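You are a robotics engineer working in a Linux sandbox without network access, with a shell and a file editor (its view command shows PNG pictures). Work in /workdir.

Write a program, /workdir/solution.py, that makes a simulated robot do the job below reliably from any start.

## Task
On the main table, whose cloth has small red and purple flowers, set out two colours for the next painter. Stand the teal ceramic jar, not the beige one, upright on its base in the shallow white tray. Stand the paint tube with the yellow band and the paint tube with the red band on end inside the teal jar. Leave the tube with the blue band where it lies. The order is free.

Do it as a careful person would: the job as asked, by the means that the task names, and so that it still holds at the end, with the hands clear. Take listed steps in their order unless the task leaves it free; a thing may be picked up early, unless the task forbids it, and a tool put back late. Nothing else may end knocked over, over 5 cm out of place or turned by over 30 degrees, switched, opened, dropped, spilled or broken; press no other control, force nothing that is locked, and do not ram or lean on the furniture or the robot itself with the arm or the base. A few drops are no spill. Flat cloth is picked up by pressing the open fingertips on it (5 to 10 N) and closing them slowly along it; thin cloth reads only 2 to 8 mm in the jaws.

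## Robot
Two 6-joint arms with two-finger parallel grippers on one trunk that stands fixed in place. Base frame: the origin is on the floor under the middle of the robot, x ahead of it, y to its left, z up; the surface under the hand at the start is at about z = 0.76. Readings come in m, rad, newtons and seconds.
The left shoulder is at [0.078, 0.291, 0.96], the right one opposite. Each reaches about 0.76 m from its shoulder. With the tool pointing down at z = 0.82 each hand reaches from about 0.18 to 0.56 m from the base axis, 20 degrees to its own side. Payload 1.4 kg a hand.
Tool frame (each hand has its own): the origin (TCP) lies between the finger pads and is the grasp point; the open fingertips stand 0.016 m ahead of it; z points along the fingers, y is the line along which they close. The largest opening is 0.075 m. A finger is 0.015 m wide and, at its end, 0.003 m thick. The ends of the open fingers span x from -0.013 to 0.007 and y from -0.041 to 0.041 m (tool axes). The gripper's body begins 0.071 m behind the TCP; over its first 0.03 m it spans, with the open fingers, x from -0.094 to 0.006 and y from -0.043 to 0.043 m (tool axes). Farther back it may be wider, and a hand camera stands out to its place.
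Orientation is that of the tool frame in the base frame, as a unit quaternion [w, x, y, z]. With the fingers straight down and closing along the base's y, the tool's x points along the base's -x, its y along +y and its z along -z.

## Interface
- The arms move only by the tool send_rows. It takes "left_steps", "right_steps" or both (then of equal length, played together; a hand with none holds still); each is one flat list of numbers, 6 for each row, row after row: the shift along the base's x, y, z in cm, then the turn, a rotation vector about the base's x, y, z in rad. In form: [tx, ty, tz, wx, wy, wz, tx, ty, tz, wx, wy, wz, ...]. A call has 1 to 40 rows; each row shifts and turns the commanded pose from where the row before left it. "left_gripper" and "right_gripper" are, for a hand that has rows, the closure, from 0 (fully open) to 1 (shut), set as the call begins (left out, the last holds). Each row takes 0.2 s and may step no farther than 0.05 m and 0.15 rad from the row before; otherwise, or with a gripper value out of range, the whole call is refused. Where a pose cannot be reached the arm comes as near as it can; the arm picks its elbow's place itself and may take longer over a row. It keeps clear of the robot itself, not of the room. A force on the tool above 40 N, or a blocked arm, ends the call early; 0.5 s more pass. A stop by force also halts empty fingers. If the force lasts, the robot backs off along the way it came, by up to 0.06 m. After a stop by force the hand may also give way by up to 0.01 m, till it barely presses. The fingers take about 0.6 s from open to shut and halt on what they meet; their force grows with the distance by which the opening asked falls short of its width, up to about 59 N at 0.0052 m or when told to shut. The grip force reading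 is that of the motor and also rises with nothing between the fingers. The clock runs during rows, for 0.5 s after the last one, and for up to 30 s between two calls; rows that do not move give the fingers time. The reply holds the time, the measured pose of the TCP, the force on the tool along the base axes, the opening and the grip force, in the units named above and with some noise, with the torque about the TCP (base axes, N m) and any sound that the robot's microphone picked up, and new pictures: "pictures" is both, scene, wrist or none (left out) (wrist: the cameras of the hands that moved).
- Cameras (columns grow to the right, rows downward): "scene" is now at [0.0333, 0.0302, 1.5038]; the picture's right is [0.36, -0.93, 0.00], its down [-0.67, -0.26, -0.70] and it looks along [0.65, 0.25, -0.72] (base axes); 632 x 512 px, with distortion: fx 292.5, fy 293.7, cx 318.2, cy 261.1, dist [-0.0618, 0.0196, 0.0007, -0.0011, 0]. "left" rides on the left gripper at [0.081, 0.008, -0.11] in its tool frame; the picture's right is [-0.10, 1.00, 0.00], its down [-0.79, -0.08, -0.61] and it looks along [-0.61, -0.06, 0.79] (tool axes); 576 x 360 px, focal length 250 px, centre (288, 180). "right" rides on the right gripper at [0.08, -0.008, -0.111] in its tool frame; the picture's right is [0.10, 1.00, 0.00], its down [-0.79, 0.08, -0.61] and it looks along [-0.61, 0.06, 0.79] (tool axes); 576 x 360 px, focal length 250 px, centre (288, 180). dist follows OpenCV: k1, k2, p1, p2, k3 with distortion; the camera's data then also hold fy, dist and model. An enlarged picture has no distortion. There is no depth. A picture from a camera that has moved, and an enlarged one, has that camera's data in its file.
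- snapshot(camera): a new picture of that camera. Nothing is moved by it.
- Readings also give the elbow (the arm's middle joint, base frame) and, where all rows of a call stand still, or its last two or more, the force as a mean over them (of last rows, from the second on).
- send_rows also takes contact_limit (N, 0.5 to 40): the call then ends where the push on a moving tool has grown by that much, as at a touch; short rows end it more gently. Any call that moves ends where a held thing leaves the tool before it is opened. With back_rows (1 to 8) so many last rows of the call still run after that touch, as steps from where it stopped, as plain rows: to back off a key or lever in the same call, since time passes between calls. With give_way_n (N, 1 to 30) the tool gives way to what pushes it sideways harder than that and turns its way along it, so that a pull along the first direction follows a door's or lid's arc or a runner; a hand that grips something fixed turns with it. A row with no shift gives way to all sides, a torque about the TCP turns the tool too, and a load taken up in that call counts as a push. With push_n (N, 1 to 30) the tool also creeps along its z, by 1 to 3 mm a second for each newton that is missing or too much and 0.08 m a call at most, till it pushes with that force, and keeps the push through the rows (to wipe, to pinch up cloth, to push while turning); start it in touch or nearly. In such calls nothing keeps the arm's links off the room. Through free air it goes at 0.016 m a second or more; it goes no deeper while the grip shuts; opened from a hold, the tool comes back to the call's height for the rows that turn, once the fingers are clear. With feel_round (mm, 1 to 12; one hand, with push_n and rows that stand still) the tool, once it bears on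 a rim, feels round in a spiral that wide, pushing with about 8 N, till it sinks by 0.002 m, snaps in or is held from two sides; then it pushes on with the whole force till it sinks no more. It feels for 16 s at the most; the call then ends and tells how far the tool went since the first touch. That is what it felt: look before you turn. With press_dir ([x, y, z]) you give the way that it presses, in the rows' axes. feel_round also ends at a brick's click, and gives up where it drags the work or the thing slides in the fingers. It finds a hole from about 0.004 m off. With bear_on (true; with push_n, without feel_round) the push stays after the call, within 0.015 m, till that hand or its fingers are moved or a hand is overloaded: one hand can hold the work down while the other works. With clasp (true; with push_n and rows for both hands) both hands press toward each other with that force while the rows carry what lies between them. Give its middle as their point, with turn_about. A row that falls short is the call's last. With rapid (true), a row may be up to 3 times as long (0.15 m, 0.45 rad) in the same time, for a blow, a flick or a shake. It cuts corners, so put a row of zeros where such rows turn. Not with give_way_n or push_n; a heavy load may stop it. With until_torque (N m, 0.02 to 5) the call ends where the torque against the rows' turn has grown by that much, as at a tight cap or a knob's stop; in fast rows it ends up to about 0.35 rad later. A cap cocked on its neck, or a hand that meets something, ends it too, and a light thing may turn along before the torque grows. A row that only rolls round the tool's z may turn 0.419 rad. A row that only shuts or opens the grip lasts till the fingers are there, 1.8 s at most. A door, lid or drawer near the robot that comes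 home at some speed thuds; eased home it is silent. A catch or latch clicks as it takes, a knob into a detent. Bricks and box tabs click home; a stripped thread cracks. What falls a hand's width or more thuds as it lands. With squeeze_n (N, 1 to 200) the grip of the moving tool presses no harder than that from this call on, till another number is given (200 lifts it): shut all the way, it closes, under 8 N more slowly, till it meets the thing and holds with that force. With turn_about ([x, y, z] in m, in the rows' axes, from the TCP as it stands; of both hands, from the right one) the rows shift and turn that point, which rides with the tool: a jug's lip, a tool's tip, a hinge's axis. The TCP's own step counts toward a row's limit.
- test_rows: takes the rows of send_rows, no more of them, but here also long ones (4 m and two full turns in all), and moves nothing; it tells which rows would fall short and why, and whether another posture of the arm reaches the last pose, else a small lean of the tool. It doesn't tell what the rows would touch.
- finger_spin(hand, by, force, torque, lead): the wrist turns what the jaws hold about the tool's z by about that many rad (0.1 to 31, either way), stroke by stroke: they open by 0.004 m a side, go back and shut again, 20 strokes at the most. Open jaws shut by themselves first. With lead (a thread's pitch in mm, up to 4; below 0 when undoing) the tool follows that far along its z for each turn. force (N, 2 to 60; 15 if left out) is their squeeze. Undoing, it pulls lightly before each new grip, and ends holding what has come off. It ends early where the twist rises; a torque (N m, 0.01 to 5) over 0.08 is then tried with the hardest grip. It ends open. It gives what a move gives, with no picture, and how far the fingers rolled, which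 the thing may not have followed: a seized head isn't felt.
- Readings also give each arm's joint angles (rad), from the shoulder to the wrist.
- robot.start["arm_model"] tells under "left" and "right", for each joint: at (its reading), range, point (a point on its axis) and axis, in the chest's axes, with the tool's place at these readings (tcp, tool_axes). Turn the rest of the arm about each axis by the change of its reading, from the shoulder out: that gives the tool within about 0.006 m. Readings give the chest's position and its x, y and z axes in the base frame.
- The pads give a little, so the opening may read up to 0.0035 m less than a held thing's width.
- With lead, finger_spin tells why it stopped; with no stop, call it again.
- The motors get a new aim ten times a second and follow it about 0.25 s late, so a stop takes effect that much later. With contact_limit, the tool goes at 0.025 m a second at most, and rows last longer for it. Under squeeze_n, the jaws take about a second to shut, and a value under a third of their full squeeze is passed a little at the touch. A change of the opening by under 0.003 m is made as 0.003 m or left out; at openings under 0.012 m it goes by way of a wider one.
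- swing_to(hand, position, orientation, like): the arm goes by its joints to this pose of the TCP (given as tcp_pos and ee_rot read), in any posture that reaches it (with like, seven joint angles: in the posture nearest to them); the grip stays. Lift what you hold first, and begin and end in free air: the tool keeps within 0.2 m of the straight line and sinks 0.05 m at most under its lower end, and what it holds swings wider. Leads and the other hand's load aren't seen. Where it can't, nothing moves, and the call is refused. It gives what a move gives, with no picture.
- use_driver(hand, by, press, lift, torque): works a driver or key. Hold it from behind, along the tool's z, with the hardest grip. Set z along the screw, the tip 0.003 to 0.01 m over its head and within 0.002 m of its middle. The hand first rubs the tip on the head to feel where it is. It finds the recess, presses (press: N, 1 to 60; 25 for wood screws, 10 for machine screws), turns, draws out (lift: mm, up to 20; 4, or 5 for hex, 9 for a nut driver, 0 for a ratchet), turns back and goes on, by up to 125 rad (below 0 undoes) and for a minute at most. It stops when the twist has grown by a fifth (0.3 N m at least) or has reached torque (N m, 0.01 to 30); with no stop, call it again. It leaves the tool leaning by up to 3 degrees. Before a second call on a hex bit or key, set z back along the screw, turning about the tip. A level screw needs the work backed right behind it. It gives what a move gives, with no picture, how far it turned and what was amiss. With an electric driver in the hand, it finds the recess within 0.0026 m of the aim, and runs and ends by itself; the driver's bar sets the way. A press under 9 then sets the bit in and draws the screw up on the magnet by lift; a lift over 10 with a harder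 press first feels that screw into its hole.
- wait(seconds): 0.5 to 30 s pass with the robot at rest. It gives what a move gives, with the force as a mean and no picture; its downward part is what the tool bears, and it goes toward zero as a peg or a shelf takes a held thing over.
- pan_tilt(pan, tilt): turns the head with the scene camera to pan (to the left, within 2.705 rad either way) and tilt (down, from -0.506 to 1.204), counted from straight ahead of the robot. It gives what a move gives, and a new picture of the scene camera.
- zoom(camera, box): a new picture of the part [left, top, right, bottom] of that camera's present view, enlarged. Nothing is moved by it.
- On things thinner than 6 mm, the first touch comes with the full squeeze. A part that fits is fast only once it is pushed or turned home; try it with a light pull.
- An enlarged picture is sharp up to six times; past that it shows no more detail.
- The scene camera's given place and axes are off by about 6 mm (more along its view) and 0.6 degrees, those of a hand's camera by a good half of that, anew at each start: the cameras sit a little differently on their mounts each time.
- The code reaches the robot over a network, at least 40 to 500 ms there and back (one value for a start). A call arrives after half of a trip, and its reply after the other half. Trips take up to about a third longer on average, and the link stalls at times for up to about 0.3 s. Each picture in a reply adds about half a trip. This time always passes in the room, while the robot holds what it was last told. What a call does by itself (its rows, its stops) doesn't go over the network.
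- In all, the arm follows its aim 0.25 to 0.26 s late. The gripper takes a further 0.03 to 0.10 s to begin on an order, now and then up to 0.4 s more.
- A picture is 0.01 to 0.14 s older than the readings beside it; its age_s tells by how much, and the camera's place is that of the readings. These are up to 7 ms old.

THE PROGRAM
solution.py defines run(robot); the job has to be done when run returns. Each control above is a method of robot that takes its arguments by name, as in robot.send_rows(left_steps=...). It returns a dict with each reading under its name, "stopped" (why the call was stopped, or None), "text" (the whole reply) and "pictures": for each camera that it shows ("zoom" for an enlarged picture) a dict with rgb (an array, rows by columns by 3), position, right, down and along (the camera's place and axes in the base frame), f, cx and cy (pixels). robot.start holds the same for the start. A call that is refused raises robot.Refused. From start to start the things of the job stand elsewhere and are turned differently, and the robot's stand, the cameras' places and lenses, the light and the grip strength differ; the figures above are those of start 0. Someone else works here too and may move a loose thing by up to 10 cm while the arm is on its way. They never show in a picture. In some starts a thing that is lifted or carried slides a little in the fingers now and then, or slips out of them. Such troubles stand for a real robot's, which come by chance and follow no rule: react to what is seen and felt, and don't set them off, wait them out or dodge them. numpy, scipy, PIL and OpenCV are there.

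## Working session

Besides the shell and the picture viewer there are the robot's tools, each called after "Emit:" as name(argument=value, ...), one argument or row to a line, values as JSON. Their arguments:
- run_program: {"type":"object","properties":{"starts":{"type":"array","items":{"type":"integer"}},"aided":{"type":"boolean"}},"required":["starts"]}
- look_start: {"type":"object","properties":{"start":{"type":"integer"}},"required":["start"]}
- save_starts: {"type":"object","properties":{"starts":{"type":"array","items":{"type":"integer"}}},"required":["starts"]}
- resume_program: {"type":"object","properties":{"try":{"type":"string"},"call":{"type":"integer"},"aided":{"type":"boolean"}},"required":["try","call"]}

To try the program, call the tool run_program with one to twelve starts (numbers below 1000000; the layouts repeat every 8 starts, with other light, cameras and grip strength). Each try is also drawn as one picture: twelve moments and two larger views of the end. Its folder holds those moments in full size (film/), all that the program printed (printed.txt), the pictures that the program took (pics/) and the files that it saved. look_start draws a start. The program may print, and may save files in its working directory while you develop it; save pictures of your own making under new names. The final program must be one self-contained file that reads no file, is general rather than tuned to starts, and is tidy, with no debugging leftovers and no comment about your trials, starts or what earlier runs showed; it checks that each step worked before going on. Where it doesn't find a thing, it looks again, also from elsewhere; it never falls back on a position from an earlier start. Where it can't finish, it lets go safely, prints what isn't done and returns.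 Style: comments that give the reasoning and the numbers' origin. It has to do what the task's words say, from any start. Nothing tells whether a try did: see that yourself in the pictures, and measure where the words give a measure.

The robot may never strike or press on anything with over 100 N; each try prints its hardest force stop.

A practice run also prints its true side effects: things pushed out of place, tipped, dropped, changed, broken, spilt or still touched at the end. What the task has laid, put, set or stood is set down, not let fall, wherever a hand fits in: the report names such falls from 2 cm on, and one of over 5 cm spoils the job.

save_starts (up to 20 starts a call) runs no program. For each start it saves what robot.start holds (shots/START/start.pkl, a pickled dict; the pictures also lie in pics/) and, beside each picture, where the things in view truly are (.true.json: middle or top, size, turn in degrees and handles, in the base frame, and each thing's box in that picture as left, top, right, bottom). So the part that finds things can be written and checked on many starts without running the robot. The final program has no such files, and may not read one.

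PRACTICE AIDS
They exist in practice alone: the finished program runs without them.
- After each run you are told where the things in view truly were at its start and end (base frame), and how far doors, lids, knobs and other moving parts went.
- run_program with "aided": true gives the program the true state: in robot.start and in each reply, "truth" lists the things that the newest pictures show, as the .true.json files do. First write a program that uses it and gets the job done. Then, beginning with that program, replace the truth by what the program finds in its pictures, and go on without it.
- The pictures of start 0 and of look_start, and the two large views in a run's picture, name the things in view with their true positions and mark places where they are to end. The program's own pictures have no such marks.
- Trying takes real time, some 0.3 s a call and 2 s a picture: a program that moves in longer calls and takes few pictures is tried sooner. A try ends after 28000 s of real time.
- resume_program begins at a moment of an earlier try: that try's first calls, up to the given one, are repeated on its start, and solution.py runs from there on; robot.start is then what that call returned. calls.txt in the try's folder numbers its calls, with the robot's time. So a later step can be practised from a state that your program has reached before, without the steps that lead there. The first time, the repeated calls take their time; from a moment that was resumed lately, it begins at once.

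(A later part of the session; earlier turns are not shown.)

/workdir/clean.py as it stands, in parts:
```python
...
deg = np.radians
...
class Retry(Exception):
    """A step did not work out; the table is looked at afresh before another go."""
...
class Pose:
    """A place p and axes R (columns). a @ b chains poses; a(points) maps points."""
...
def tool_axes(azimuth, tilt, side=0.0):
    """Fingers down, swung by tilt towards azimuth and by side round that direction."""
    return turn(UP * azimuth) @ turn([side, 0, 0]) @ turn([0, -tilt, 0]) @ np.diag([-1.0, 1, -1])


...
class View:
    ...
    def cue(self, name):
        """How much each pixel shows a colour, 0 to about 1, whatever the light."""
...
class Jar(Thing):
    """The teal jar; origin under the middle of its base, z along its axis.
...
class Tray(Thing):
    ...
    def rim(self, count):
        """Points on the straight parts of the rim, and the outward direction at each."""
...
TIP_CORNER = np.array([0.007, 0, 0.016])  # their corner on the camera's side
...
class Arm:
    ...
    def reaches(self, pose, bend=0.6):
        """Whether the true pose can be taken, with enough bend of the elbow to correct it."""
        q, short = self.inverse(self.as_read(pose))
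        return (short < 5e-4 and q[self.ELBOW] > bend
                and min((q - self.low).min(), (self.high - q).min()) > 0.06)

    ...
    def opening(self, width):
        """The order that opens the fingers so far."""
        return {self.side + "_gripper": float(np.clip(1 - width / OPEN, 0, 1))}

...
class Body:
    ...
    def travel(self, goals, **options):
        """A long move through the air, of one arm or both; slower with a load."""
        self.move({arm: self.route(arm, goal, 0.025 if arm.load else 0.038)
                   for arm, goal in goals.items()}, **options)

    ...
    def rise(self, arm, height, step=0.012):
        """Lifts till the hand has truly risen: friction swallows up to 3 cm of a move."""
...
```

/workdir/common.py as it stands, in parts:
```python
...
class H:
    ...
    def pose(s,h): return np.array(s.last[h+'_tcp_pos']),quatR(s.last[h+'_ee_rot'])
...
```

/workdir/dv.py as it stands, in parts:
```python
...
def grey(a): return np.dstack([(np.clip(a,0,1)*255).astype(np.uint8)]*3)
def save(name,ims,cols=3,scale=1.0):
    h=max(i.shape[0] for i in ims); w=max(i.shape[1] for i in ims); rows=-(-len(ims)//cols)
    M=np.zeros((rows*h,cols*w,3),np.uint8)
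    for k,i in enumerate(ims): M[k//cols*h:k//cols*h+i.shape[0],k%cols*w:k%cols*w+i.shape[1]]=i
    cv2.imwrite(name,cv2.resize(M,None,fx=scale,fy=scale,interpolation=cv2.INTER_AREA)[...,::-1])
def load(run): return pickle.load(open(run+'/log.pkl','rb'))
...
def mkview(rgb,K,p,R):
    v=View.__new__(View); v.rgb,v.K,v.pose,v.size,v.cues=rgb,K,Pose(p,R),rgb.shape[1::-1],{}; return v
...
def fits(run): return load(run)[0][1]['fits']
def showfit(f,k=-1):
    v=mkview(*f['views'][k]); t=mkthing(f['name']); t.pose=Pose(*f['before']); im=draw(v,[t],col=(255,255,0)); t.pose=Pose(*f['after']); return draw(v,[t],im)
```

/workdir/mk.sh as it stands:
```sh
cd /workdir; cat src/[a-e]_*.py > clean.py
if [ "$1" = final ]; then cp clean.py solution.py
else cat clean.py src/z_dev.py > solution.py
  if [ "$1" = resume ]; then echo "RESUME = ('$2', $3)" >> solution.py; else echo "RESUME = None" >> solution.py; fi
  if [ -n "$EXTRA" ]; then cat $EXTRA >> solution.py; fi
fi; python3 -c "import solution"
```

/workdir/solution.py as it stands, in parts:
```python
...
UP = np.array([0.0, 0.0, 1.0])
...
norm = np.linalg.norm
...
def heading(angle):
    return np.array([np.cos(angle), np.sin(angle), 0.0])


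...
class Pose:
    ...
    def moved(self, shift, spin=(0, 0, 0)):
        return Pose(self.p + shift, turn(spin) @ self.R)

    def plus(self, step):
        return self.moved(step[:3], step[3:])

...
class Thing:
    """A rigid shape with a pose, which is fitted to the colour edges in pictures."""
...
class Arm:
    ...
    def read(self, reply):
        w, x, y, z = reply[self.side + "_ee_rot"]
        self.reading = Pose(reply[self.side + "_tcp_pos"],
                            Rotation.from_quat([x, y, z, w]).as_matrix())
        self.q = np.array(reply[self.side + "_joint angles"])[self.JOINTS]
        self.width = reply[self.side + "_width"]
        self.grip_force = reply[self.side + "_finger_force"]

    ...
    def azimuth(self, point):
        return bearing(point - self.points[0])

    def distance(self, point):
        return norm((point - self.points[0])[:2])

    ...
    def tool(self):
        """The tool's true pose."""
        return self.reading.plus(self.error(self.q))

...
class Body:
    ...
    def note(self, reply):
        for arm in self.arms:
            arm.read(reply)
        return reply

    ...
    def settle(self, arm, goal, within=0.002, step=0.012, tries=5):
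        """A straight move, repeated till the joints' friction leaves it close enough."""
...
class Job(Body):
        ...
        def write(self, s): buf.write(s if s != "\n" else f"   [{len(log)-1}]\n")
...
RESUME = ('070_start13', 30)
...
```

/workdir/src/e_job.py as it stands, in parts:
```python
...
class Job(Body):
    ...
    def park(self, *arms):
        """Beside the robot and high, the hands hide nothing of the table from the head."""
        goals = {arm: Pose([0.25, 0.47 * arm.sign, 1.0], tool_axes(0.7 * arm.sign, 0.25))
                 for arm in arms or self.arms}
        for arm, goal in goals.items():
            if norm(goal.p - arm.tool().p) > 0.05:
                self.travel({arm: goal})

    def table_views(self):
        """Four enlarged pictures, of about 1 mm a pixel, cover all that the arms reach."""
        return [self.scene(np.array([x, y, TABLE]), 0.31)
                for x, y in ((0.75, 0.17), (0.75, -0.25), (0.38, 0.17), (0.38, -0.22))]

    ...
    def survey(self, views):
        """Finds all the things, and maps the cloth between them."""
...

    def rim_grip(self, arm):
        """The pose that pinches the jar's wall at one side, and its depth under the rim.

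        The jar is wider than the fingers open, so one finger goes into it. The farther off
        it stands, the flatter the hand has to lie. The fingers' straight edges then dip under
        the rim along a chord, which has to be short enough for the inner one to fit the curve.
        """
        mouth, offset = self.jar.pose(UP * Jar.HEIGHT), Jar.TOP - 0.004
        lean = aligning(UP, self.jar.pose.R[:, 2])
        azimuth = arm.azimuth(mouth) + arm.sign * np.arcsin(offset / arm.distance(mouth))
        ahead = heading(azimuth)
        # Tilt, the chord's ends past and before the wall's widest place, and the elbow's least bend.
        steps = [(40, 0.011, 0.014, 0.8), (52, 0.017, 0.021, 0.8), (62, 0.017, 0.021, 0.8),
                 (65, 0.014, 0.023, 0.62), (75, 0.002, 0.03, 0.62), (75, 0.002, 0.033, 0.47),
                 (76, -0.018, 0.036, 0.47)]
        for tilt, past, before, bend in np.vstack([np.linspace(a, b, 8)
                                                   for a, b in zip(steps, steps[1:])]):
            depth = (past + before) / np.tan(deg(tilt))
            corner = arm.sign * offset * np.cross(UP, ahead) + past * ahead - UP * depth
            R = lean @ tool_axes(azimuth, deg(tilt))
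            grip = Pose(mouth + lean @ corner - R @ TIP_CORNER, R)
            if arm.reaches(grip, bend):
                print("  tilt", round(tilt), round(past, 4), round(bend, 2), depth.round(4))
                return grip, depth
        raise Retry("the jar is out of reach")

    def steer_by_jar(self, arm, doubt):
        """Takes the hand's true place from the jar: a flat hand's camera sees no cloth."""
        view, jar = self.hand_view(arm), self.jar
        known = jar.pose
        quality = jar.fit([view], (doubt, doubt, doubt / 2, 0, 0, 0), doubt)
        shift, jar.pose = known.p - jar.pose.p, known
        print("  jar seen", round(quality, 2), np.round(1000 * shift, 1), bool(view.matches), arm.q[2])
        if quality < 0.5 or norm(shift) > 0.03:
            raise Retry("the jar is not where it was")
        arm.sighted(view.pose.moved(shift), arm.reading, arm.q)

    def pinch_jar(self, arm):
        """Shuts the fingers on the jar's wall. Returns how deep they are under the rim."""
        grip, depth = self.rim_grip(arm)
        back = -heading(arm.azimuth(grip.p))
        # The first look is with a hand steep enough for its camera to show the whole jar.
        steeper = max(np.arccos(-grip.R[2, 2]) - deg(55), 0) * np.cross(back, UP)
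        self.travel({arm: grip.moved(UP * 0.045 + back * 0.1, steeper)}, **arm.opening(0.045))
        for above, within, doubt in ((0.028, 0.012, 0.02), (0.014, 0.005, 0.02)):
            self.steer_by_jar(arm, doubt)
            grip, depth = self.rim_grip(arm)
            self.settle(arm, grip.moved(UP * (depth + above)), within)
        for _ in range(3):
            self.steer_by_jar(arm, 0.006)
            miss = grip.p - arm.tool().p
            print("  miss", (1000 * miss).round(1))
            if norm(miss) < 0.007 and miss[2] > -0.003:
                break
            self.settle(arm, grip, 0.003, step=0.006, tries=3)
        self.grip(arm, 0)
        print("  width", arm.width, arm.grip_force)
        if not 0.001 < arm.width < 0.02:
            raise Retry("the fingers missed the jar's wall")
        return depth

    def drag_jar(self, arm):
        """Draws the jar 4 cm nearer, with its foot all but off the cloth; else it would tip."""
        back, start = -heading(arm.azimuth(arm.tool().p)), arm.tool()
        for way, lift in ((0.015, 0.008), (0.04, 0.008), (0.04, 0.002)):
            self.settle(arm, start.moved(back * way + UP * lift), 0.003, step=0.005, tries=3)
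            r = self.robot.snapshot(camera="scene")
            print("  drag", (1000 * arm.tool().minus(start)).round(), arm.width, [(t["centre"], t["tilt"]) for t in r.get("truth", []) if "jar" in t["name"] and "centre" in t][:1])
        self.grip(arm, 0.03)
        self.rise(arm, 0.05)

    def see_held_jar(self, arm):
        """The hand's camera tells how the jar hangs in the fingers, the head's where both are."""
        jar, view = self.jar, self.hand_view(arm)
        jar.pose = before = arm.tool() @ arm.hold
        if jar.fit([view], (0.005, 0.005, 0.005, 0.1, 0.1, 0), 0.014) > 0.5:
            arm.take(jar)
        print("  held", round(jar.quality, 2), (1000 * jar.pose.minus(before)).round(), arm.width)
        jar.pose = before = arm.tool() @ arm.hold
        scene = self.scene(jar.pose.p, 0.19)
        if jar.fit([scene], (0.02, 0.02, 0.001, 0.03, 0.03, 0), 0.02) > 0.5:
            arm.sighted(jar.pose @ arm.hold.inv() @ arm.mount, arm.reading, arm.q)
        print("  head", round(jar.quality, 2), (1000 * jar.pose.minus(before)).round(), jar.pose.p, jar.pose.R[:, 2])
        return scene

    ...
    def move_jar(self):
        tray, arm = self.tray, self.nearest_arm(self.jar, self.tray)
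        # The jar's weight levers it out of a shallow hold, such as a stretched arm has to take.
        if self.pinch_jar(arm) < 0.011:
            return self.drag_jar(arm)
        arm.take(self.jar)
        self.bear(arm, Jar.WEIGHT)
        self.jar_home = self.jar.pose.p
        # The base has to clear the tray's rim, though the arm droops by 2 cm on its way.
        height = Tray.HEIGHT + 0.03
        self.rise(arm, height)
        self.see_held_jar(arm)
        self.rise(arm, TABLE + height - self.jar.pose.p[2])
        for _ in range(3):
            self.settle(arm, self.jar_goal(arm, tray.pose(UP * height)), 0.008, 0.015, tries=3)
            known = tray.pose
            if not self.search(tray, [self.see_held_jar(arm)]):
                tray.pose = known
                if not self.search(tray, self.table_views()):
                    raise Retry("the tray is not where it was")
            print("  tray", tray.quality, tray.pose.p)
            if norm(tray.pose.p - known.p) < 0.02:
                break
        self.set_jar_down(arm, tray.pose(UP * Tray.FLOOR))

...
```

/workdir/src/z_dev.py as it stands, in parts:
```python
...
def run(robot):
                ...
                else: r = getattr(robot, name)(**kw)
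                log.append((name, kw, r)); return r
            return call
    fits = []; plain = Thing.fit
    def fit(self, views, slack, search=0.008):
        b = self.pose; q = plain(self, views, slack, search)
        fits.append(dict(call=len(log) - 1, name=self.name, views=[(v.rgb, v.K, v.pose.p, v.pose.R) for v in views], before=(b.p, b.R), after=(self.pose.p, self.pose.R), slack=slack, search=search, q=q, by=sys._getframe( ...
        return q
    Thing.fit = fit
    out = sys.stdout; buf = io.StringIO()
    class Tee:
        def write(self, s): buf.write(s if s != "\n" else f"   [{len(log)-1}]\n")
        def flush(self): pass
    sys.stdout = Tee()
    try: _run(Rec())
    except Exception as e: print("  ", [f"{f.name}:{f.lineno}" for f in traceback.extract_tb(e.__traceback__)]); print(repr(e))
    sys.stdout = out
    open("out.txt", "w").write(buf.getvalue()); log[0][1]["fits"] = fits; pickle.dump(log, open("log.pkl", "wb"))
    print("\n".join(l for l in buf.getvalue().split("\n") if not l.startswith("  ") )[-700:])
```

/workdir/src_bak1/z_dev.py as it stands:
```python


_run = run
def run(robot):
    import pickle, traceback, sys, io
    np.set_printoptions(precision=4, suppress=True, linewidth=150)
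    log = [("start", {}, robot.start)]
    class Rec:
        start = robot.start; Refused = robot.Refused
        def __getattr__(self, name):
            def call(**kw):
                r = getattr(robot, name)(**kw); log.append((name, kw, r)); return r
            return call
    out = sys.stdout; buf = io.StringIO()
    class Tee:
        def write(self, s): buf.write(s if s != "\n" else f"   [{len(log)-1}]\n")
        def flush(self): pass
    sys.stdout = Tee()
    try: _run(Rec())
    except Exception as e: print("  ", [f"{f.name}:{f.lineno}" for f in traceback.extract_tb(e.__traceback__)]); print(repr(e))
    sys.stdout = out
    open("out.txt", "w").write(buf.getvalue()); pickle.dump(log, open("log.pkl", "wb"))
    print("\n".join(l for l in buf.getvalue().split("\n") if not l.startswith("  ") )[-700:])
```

```bash
cd /workdir && python3 -c "
from dv import *
F=[f for f in fits('runs/075_start13') if f['by'] in('steer_by_jar',) and f['call'] in (77,79,89)]
ims=[showfit(f) for f in F]+[grey(mkview(*f['views'][0]).cue('glaze')) for f in F]
save('v.png',ims,3,0.75)
"
```

```text
(no output)
```

View /workdir/v.png

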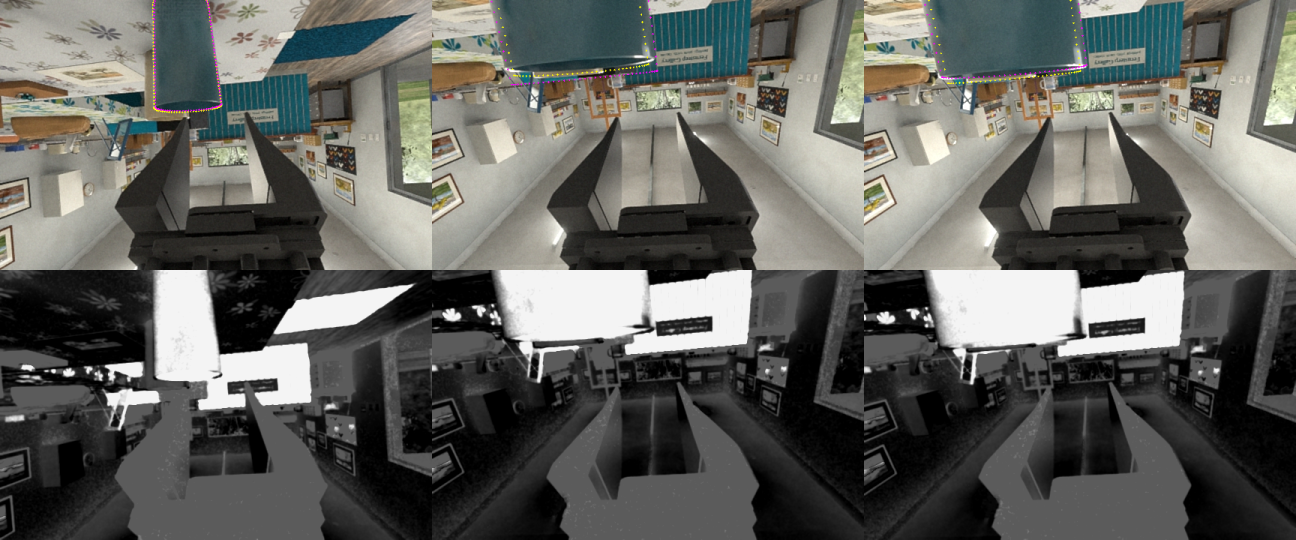

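```bash
cd /workdir && python3 - <<'EOF'
p='src/e_job.py'; s=open(p).read()
s=s.replace('''                 (65, 0.014, 0.023, 0.62), (75, 0.002, 0.03, 0.62), (75, 0.002, 0.033, 0.47),
                 (76, -0.018, 0.036, 0.47)]''','''                 (65, 0.014, 0.023, 0.62), (75, 0.002, 0.03, 0.62), (76, -0.016, 0.039, 0.62),
                 (76, -0.016, 0.039, 0.48), (77, -0.027, 0.044, 0.48)]''')
s=s.replace('''            corner = arm.sign * offset * np.cross(UP, ahead) + past * ahead - UP * depth
''','''            aside = arm.sign * np.sqrt(offset ** 2 - min(past, 0) ** 2)
            corner = aside * np.cross(UP, ahead) + past * ahead - UP * depth
''')
s=s.replace('''        for above, within, doubt in ((0.028, 0.012, 0.02), (0.014, 0.005, 0.02)):
            self.steer_by_jar(arm, doubt)
            grip, depth = self.rim_grip(arm)
            self.settle(arm, grip.moved(UP * (depth + above)), within)
        for _ in range(3):
            self.steer_by_jar(arm, 0.006)
            miss = grip.p - arm.tool().p
            print("  miss", (1000 * miss).round(1))
            if norm(miss) < 0.007 and miss[2] > -0.003:
                break
''','''        for above, short, within in ((0.02, 0.06, 0.008), (0.014, 0.0, 0.005)):
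            self.steer_by_jar(arm, 0.02)
            grip, depth = self.rim_grip(arm)
            self.settle(arm, grip.moved(UP * (depth + above) + back * short), within)
        for doubt in (0.012, 0.006, 0.006, 0.006):
            self.steer_by_jar(arm, doubt)
            miss = grip.p - arm.tool().p
            print("  miss", (1000 * miss).round(1))
            if norm(miss) < 0.007 and miss[2] > -depth / 4:
                break
''')
open(p,'w').write(s)
open('x_short.py','w').write('''
_rg = Job.rim_grip
SHORT = 0.02
def _rim_grip(self, arm):
    plain = arm.reaches
    if not getattr(self, "dragged", 0):
        arm.reaches = lambda pose, bend=0.6: plain(pose.moved(SHORT * heading(arm.azimuth(pose.p))), bend)
    try: return _rg(self, arm)
    finally: del arm.reaches
Job.rim_grip = _rim_grip
_dj = Job.drag_jar
def _drag(self, arm):
    _dj(self, arm); self.park(); self.survey(self.table_views()); raise SystemError("stop")
Job.drag_jar = _drag
STEPS = 4
''')
EOF
sed -i 's/        self.travel({arm: grip.moved(UP \* 0.045/        self.travel({arm: grip.moved(UP * 0.045/' src/e_job.py
python3 - <<'EOF'
s=open('/workdir/x_short.py').read()
s=s.replace('if not getattr(self, "dragged", 0):','if True:').replace('SHORT * heading','(SHORT if arm.distance(self.jar.pose.p) > 0.75 else 0) * heading')
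open('/workdir/x_short.py','w').write(s)
EOF
git diff --stat 2>/dev/null | tail -1; EXTRA=x_short.py bash mk.sh resume 070_start13 22; sed -i 's/^SHORT = 0.02/SHORT = 0.012/' solution.py
```

```text
(no output)
```

```bash
cd /workdir && python3 -c "
from dv import *
L=load('runs/070_start13'); print([(i,L[i][0]) for i in range(19,32)])"
```

```text
[(19, 'zoom'), (20, 'zoom'), (21, 'zoom'), (22, 'send_rows'), (23, 'snapshot'), (24, 'send_rows'), (25, 'snapshot'), (26, 'wait'), (27, 'send_rows'), (28, 'zoom'), (29, 'zoom'), (30, 'zoom'), (31, 'zoom')]
```

```bash
cd /workdir && python3 - <<'EOF'
p='src/z_dev.py'; s=open(p).read()
s=s.replace('''    Thing.fit = fit
''','''    Thing.fit = fit
    calibrate = Job.calibrate
    def skipping(self):
        calibrate(self)
        while RESUME and RESUME[2] and len(log) < len(old):
            name, kw, r = old[len(log)]; log.append((name, kw, r))
            if "left_width" in r: self.note(r)
            for arm in self.arms:
                for row in np.reshape(kw.get(arm.side + "_steps", []), (-1, 6)):
                    arm.command = arm.command.plus(row / [100, 100, 100, 1, 1, 1])
                    if r["stopped"] or "out of reach" in r["text"]: arm.command = arm.reading
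    Job.calibrate = skipping
''')
open(p,'w').write(s)
s=open('mk.sh').read().replace('''if [ "$1" = resume ]; then echo "RESUME = ('$2', $3)"''','''if [ "$1" = resume ]; then echo "RESUME = ('$2', $3, ${4:-0})"''')
open('mk.sh','w').write(s)
EOF
EXTRA=x_short.py bash mk.sh resume 070_start13 30 1; sed -i 's/^SHORT = 0.02/SHORT = 0.012/' solution.py
```

```text
(no output)
```

Emit:
resume_program(
  try="070_start13",
  call=30,
  aided=true,
)

```text
start 13: the program ran to its end; ended at 144 s after 46 calls; force stops 0; side effects: none; picture: runs/076_start13/film.png
truly, at the start (base frame, m): brush jar middle [0.78, 0.21, 0.825], turned 90.0 degrees; white paint tray top [0.58, 0.21, 0.763], turned 90.0 degrees; lemon yellow paint tube middle [0.518, 0.0, 0.771], turned -174.0 degrees; cadmium red paint tube middle [0.518, -0.05, 0.771], turned 178.0 degrees; ultramarine paint tube middle [0.518, -0.1, 0.771], turned 170.0 degrees; paint tray middle [0.58, 0.21, 0.772], turned 90.0 degrees; drawing pencil middle [0.52, -0.29, 0.764], turned 110.0 degrees
truly, at the end (base frame, m): brush jar middle [0.841, 0.237, 0.825], turned -81.0 degrees; white paint tray top [0.58, 0.21, 0.763], turned 90.0 degrees; lemon yellow paint tube middle [0.518, 0.0, 0.771], turned -174.0 degrees; brush jar top [0.841, 0.237, 0.764], turned -81.0 degrees; cadmium red paint tube middle [0.518, -0.05, 0.771], turned 178.0 degrees; drawing pencil middle [0.52, -0.29, 0.764], turned 110.0 degrees; paper sign middle [0.54, -0.59, 0.76], its own corners [[0.658, -0.451, 0.76], [0.448, -0.433, 0.76], [0.422, -0.729, 0.76], [0.632, -0.747, 0.76]], 100% lying open
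Setback: the fingers missed the jar's wall   [44]
Setback: the fingers missed the jar's wall   [62]
Setback: the jar is out of reach   [71]
Setback: the jar is out of reach   [76]
Not done   [76]
```

```bash
cd /workdir && grep -v "route\|recover right" runs/076_start13/out.txt | sed -n 6,60p | cut -c1-110
```

```text
  survey tea [823. 243. 826.] 3 0.80; whi [573. 193. 772.] 89 0.89; yel [504. -14. 769.] -175 0.96; red [504. 
  tilt 76 -0.016 0.54 0.0057   [34]
  jar seen 0.77 [-6.2  0.3  2.8] True 1.061   [36]
  tilt 76 -0.0176 0.48 0.0055   [36]
  jar seen 0.97 [-12.7   4.2  -3.1] False 1.316   [39]
  tilt 77 -0.0254 0.48 0.0042   [39]
  jar seen 0.95 [ 2.8  1.2 -1.4] False 0.756   [41]
  miss [ -1.5  -2.3 -14.6]   [41]
  jar seen 0.93 [ 0.4 -0.7 -1.5] False 0.785   [43]
  miss [-0.2  1.2 -0.4]   [43]
  width 0.0 34.4   [44]
Setback: the fingers missed the jar's wall   [44]
  recover left None 0.0 [0.783  0.272  0.8974]   [45]
  survey tea [823. 244. 826.] 13 0.81; whi [573. 193. 772.] 89 0.90; yel [504. -14. 769.] -175 0.97; red [504.
  tilt 77 -0.0223 0.48 0.0047   [53]
  jar seen 0.77 [-6.3  0.5  2.8] True 1.084   [55]
  tilt 77 -0.0223 0.48 0.0047   [55]
  jar seen 1.0 [-0.8  0.5  0.1] False 1.271   [57]
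  tilt 77 -0.0223 0.48 0.0047   [57]
  jar seen 0.98 [0.6 1.  0.8] False 0.75   [59]
  miss [  0.4  -0.1 -18.1]   [59]
  jar seen 0.92 [ 0.  -0.2 -1.7] False 0.752   [61]
  miss [1.2 0.  2.2]   [61]
  width 0.0 36.9   [62]
Setback: the fingers missed the jar's wall   [62]
  recover left None 0.0 [0.7867 0.2791 0.8998]   [63]
  survey tea [831. 217. 826.] 80 0.80; whi [573. 193. 772.] 89 0.89; yel [504. -14. 769.] -175 0.97; red [504.
Setback: the jar is out of reach   [71]
  recover left None 0.035 [0.2524 0.4706 1.0001]   [72]
  survey tea [831. 217. 826.] 116 0.82; whi [573. 193. 772.] 89 0.92; yel [504. -14. 769.] -175 0.97; red [504
Setback: the jar is out of reach   [76]
Not done   [76]
```

```bash
cd /workdir && for r in runs/047_* runs/057_* runs/070_*; do echo -n "$r "; grep "  tilt\|  width\|  held" $r/out.txt | awk '/tilt/{t=$2" "$3} /width/{printf "%s w%s F%s ", t,$2,$3} /held/{printf "| %s %s %s %s %s %s %s %s ", $2,$3,$4,$5,$6,$7,$8,$9}' | cut -c1-110; echo; done 2>/dev/null | grep .
```

```text
runs/047_start10 73.0 0.0101 w0.0049 F54.4 | 0.94 [ -0. 2. -2. 46. -64. -0.] | 0.94 [ 2. 0. 0. 3. -17. 0.] 73.0 0.0101 w0.0264 
runs/047_start11 67.0 0.0152 w0.0056 F59.1 | 1.0 [ -3. -2. 0. -4. -32. 0.] | 1.0 [ 0. -0. -0. 1. 5. -0.] 67.0 0.0152 w0.0272 F6
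runs/047_start12 67.0 0.0152 w0.0065 F51.9 | 0.94 [ 3. 5. -1. 27. -43. -0.] | 1.0 [ 1. 0. 0. 2. -2. -0.] 67.0 0.0152 w0.0256 F9
runs/047_start14 69.0 0.0133 w0.0059 F58.4 | 1.0 [ 2. 1. -1. 17. -47. -0.] | 0.96 [ 5. 2. -4. 26. -27. 0.] 69.0 0.0133 w0.027 F
runs/047_start8 66.0 0.0161 w0.0067 F58.8 | 1.0 [ 2. 6. -1. 41. -28. -0.] | 0.99 [ 4. -1. -1. 0. -16. 0.] 66.0 0.0161 w0.0262 
runs/047_start9 69.0 0.0133 w0.0074 F52.8 | 0.93 [ 5. 2. -2. 57. -97. 0.] | 1.0 [-0. -0. -0. -7. 0. -0.] 0.0065 69.0 0.0133 w0
runs/057_start13 67.0 0.0152 w0.0074 F51.2 | 0.9 [ 10. -2. -0. 12. -104. -0.] | 0.96 [ 3. -0. -3. 2. -8. -0.] 
runs/057_start14 69.0 0.0133 w0.0083 F57.5 | 1.0 [ 11. -1. -0. 27. -119. 0.] | 0.97 [ 0. -1. 0. -9. -7. 0.] 
runs/057_start3 67.0 0.0152 w0.0085 F58.9 | 0.91 [ 6. 4. -2. 55. -108. -0.] | 0.99 [-1. -1. -0. -9. 7. 0.] 0.0076 
runs/057_start8 66.0 0.0161 w0.007 F58.9 | 0.96 [ 1. 4. -2. 40. -21. -0.] | 0.99 [ 0. -1. 0. -3. 1. -0.] 
runs/070_start13 
runs/070_start14 69.0 0.0133 w0.0061 F57.9 | 1.0 [ 3. 2. -1. 26. -45. -0.] | 1.0 [ 1. -0. -0. 1. -4. 0.] 
runs/070_start15 67.0 0.0152 w0.0067 F49.6 | 0.97 [ 4. -1. 0. 21. -74. 0.] | 0.96 [ 3. 3. -5. 28. -3. -0.] 
runs/070_start16 66.0 0.0161 w0.0067 F59.2 | 0.93 [ 2. 4. -1. 29. -44. 0.] | 0.94 [ 6. 7. -14. 67. -9. -0.] 
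runs/070_start3 67.0 0.0152 w0.0081 F58.7 | 0.9 [ 2. 3. -2. 48. -87. -0.] | 0.99 [-0. -0. -0. -7. -0. 0.] 0.0074 
runs/070_start8 66.0 0.0161 w0.0093 F59.1 | 0.93 [ 6. 0. -1. 25. -99. -0.] | 0.96 [ 2. -1. 0. -0. -9. -0.] 
```

```bash
cd /workdir && python3 - <<'EOF'
p='src/e_job.py'; s=open(p).read()
a=s.index('    def rim_grip'); b=s.index('    def steer_by_jar')
s=s[:a]+'''    def rim_grip(self, arm, doubt):
        """The pose that pinches the jar's wall at one side, and its depth under the rim.

        The jar is wider than the fingers open, so one finger goes into it. The farther off
        it stands, the flatter the hand has to lie. The fingers' straight edges then dip under
        the rim along a chord, which has to be short enough for the inner one to fit the curve.
        doubt: by how much the arm may reach farther than it seems so far.
        """
        mouth, offset = self.jar.pose(UP * Jar.HEIGHT), Jar.TOP - 0.004
        azimuth = arm.azimuth(mouth) + arm.sign * np.arcsin(offset / arm.distance(mouth))
        ahead = heading(azimuth)
        # From near to far: the tilt, the chord's ends past and before the wall's widest place, and
        # the elbow's least bend. Tips over 17 mm short of that place ride over the rim as they shut.
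        stages = [(40, 0.011, 0.014, 0.8), (52, 0.017, 0.021, 0.8), (62, 0.017, 0.021, 0.8),
                  (65, 0.014, 0.023, 0.62), (75, 0.002, 0.03, 0.62), (76, -0.012, 0.037, 0.62),
                  (77, -0.012, 0.037, 0.48), (77, -0.017, 0.04, 0.48)]
        for tilt, past, before, bend in np.vstack([np.linspace(a, b, 8)
                                                   for a, b in zip(stages, stages[1:])]):
            depth = (past + before) / np.tan(deg(tilt))
            corner = mouth + arm.sign * offset * np.cross(UP, ahead) + past * ahead - UP * depth
            R = tool_axes(azimuth, deg(tilt))
            grip = Pose(corner - R @ TIP_CORNER, R)
            if arm.reaches(grip, bend):
                break
        print("  tilt", round(tilt), round(past, 4), round(bend, 2), depth.round(4))
        if not arm.reaches(grip.moved(-doubt * ahead), bend):
            raise Retry("the jar is out of reach")
        return grip, depth

'''+s[b:]
a=s.index('    def pinch_jar'); b=s.index('    def see_held_jar')
s=s[:a]+'''    def pinch_jar(self, arm):
        """Shuts the fingers on the jar's wall. Returns how deep they are under the rim."""
        grip, depth = self.rim_grip(arm, 0.025)
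        back = -heading(arm.azimuth(grip.p))
        # The first look is with a hand steep enough for its camera to show the whole jar.
        steeper = max(np.arccos(-grip.R[2, 2]) - deg(55), 0) * np.cross(back, UP)
        self.travel({arm: grip.moved(UP * 0.045 + back * 0.1, steeper)}, **arm.opening(0.045))
        for above, short, within in ((0.02, 0.06, 0.008), (0.014, 0.0, 0.005)):
            self.steer_by_jar(arm, 0.02)
            grip, depth = self.rim_grip(arm, 0.02)
            self.settle(arm, grip.moved(UP * (depth + above) + back * short), within)
        self.steer_by_jar(arm, 0.012)
        grip, depth = self.rim_grip(arm, 0.003)
        for _ in range(3):
            self.settle(arm, grip, 0.003, step=0.006, tries=3)
            self.steer_by_jar(arm, 0.006)
            miss = grip.p - arm.tool().p
            print("  miss", (1000 * miss).round(1))
            if norm(miss) < 0.007 and miss[2] > -depth / 4:
                break
        self.grip(arm, 0)
        print("  width", arm.width, arm.grip_force)
        if not 0.001 < arm.width < 0.02:
            raise Retry("the fingers missed the jar's wall")
        return depth

    def drag_jar(self, arm):
        """Draws the jar 4 cm nearer, with its foot all but off the cloth; else it would tip."""
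        back, start = -heading(arm.azimuth(arm.tool().p)), arm.tool()
        for way, lift in ((0.015, 0.008), (0.04, 0.008), (0.04, 0.002)):
            self.settle(arm, start.moved(back * way + UP * lift), 0.003, step=0.005, tries=3)
        self.grip(arm, 0.03)
        self.rise(arm, 0.05)

'''+s[b:]
s=s.replace("self.pinch_jar(arm) < 0.011","self.pinch_jar(arm) < 0.012")
open(p,'w').write(s)
EOF
bash mk.sh; cat t30.py | head -50; python3 -c "
from dv import *
import glob
ims=[]
for r in sorted(glob.glob('runs/070_*')+glob.glob('runs/047_*')):
    try: F=[f for f in fits(r) if f['by']=='count_tubes']
    except Exception as e: continue
    for f in (F[:1]+F[-1:]): ims.append(cv2.resize(mkview(*f['views'][0]).rgb[:,108:468],(256,256)))
print(len(ims)); save('v.png',ims[:20],5)
"
```

```text
from dv import *
import sys
def capscore(view, jar):
    # top view of the plane of the shoulders, 0.5 mm a cell
    centre = jar.pose(UP*(Jar.FLOOR+0.097))
    cells=np.array([[0.0005,0,centre[0]-0.05],[0,0.0005,centre[1]-0.05],[0,0,1]])
    g=cv2.warpPerspective(view.cue("white"), view.homography(centre[2])@cells,(200,200),flags=cv2.INTER_LINEAR|cv2.WARP_INVERSE_MAP)
    return g
L=load('runs/040_start1'); J=Job(Replay(L))
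import io,contextlib
views=[]
o=Job.hand_closeup
def hc(self,arm,whole,point,half):
    v=o(self,arm,whole,point,half)
    if self.robot.i in (113,176): views.append((v,copy.copy(self.jar)))
    return v
Job.hand_closeup=hc
with contextlib.redirect_stdout(io.StringIO()): J.work()
ims=[]
for v,j in views:
    g=capscore(v,j); ims.append(grey(g))
    r=np.hypot(*np.mgrid[-24:25,-24:25])*0.5
    lg=np.log(g+0.05)
    disc=(r<5.5); rg=(r>8)&(r<10.5)
    s=cv2.filter2D(lg,-1,rg/rg.sum()-disc/disc.sum())
    ims.append(grey(s))
    print(s.max())
save('m.png',ims,4,1.6)
ims=[]
for v,j in views:
    g=capscore(v,j); ims.append(grey(g))
    lg=np.log(cv2.GaussianBlur(g,(0,0),0.7)+0.05)
    yy,xx=np.mgrid[:200,:200].astype(np.float32)
    best=[]
    for rad in (12.5,14):
        sc=[]
        for a in np.linspace(0,2*np.pi,24,endpoint=False):
            f=lambda r: cv2.remap(lg,xx+np.float32(r*np.cos(a)),yy+np.float32(r*np.sin(a)),cv2.INTER_LINEAR)
            sc.append(np.clip((f(rad+3)-f(rad-1))/0.3,-1,1))
        best.append(np.mean(sc,0))
    s=np.max(best,0)
    ims.append(grey(s))
    for k in range(4):
        _,m,_,p=cv2.minMaxLoc(s); print(round(m,2),p,end=' '); cv2.circle(s,p,24,0,-1)
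    print()
save('m.png',ims,4,1.6)
20
```

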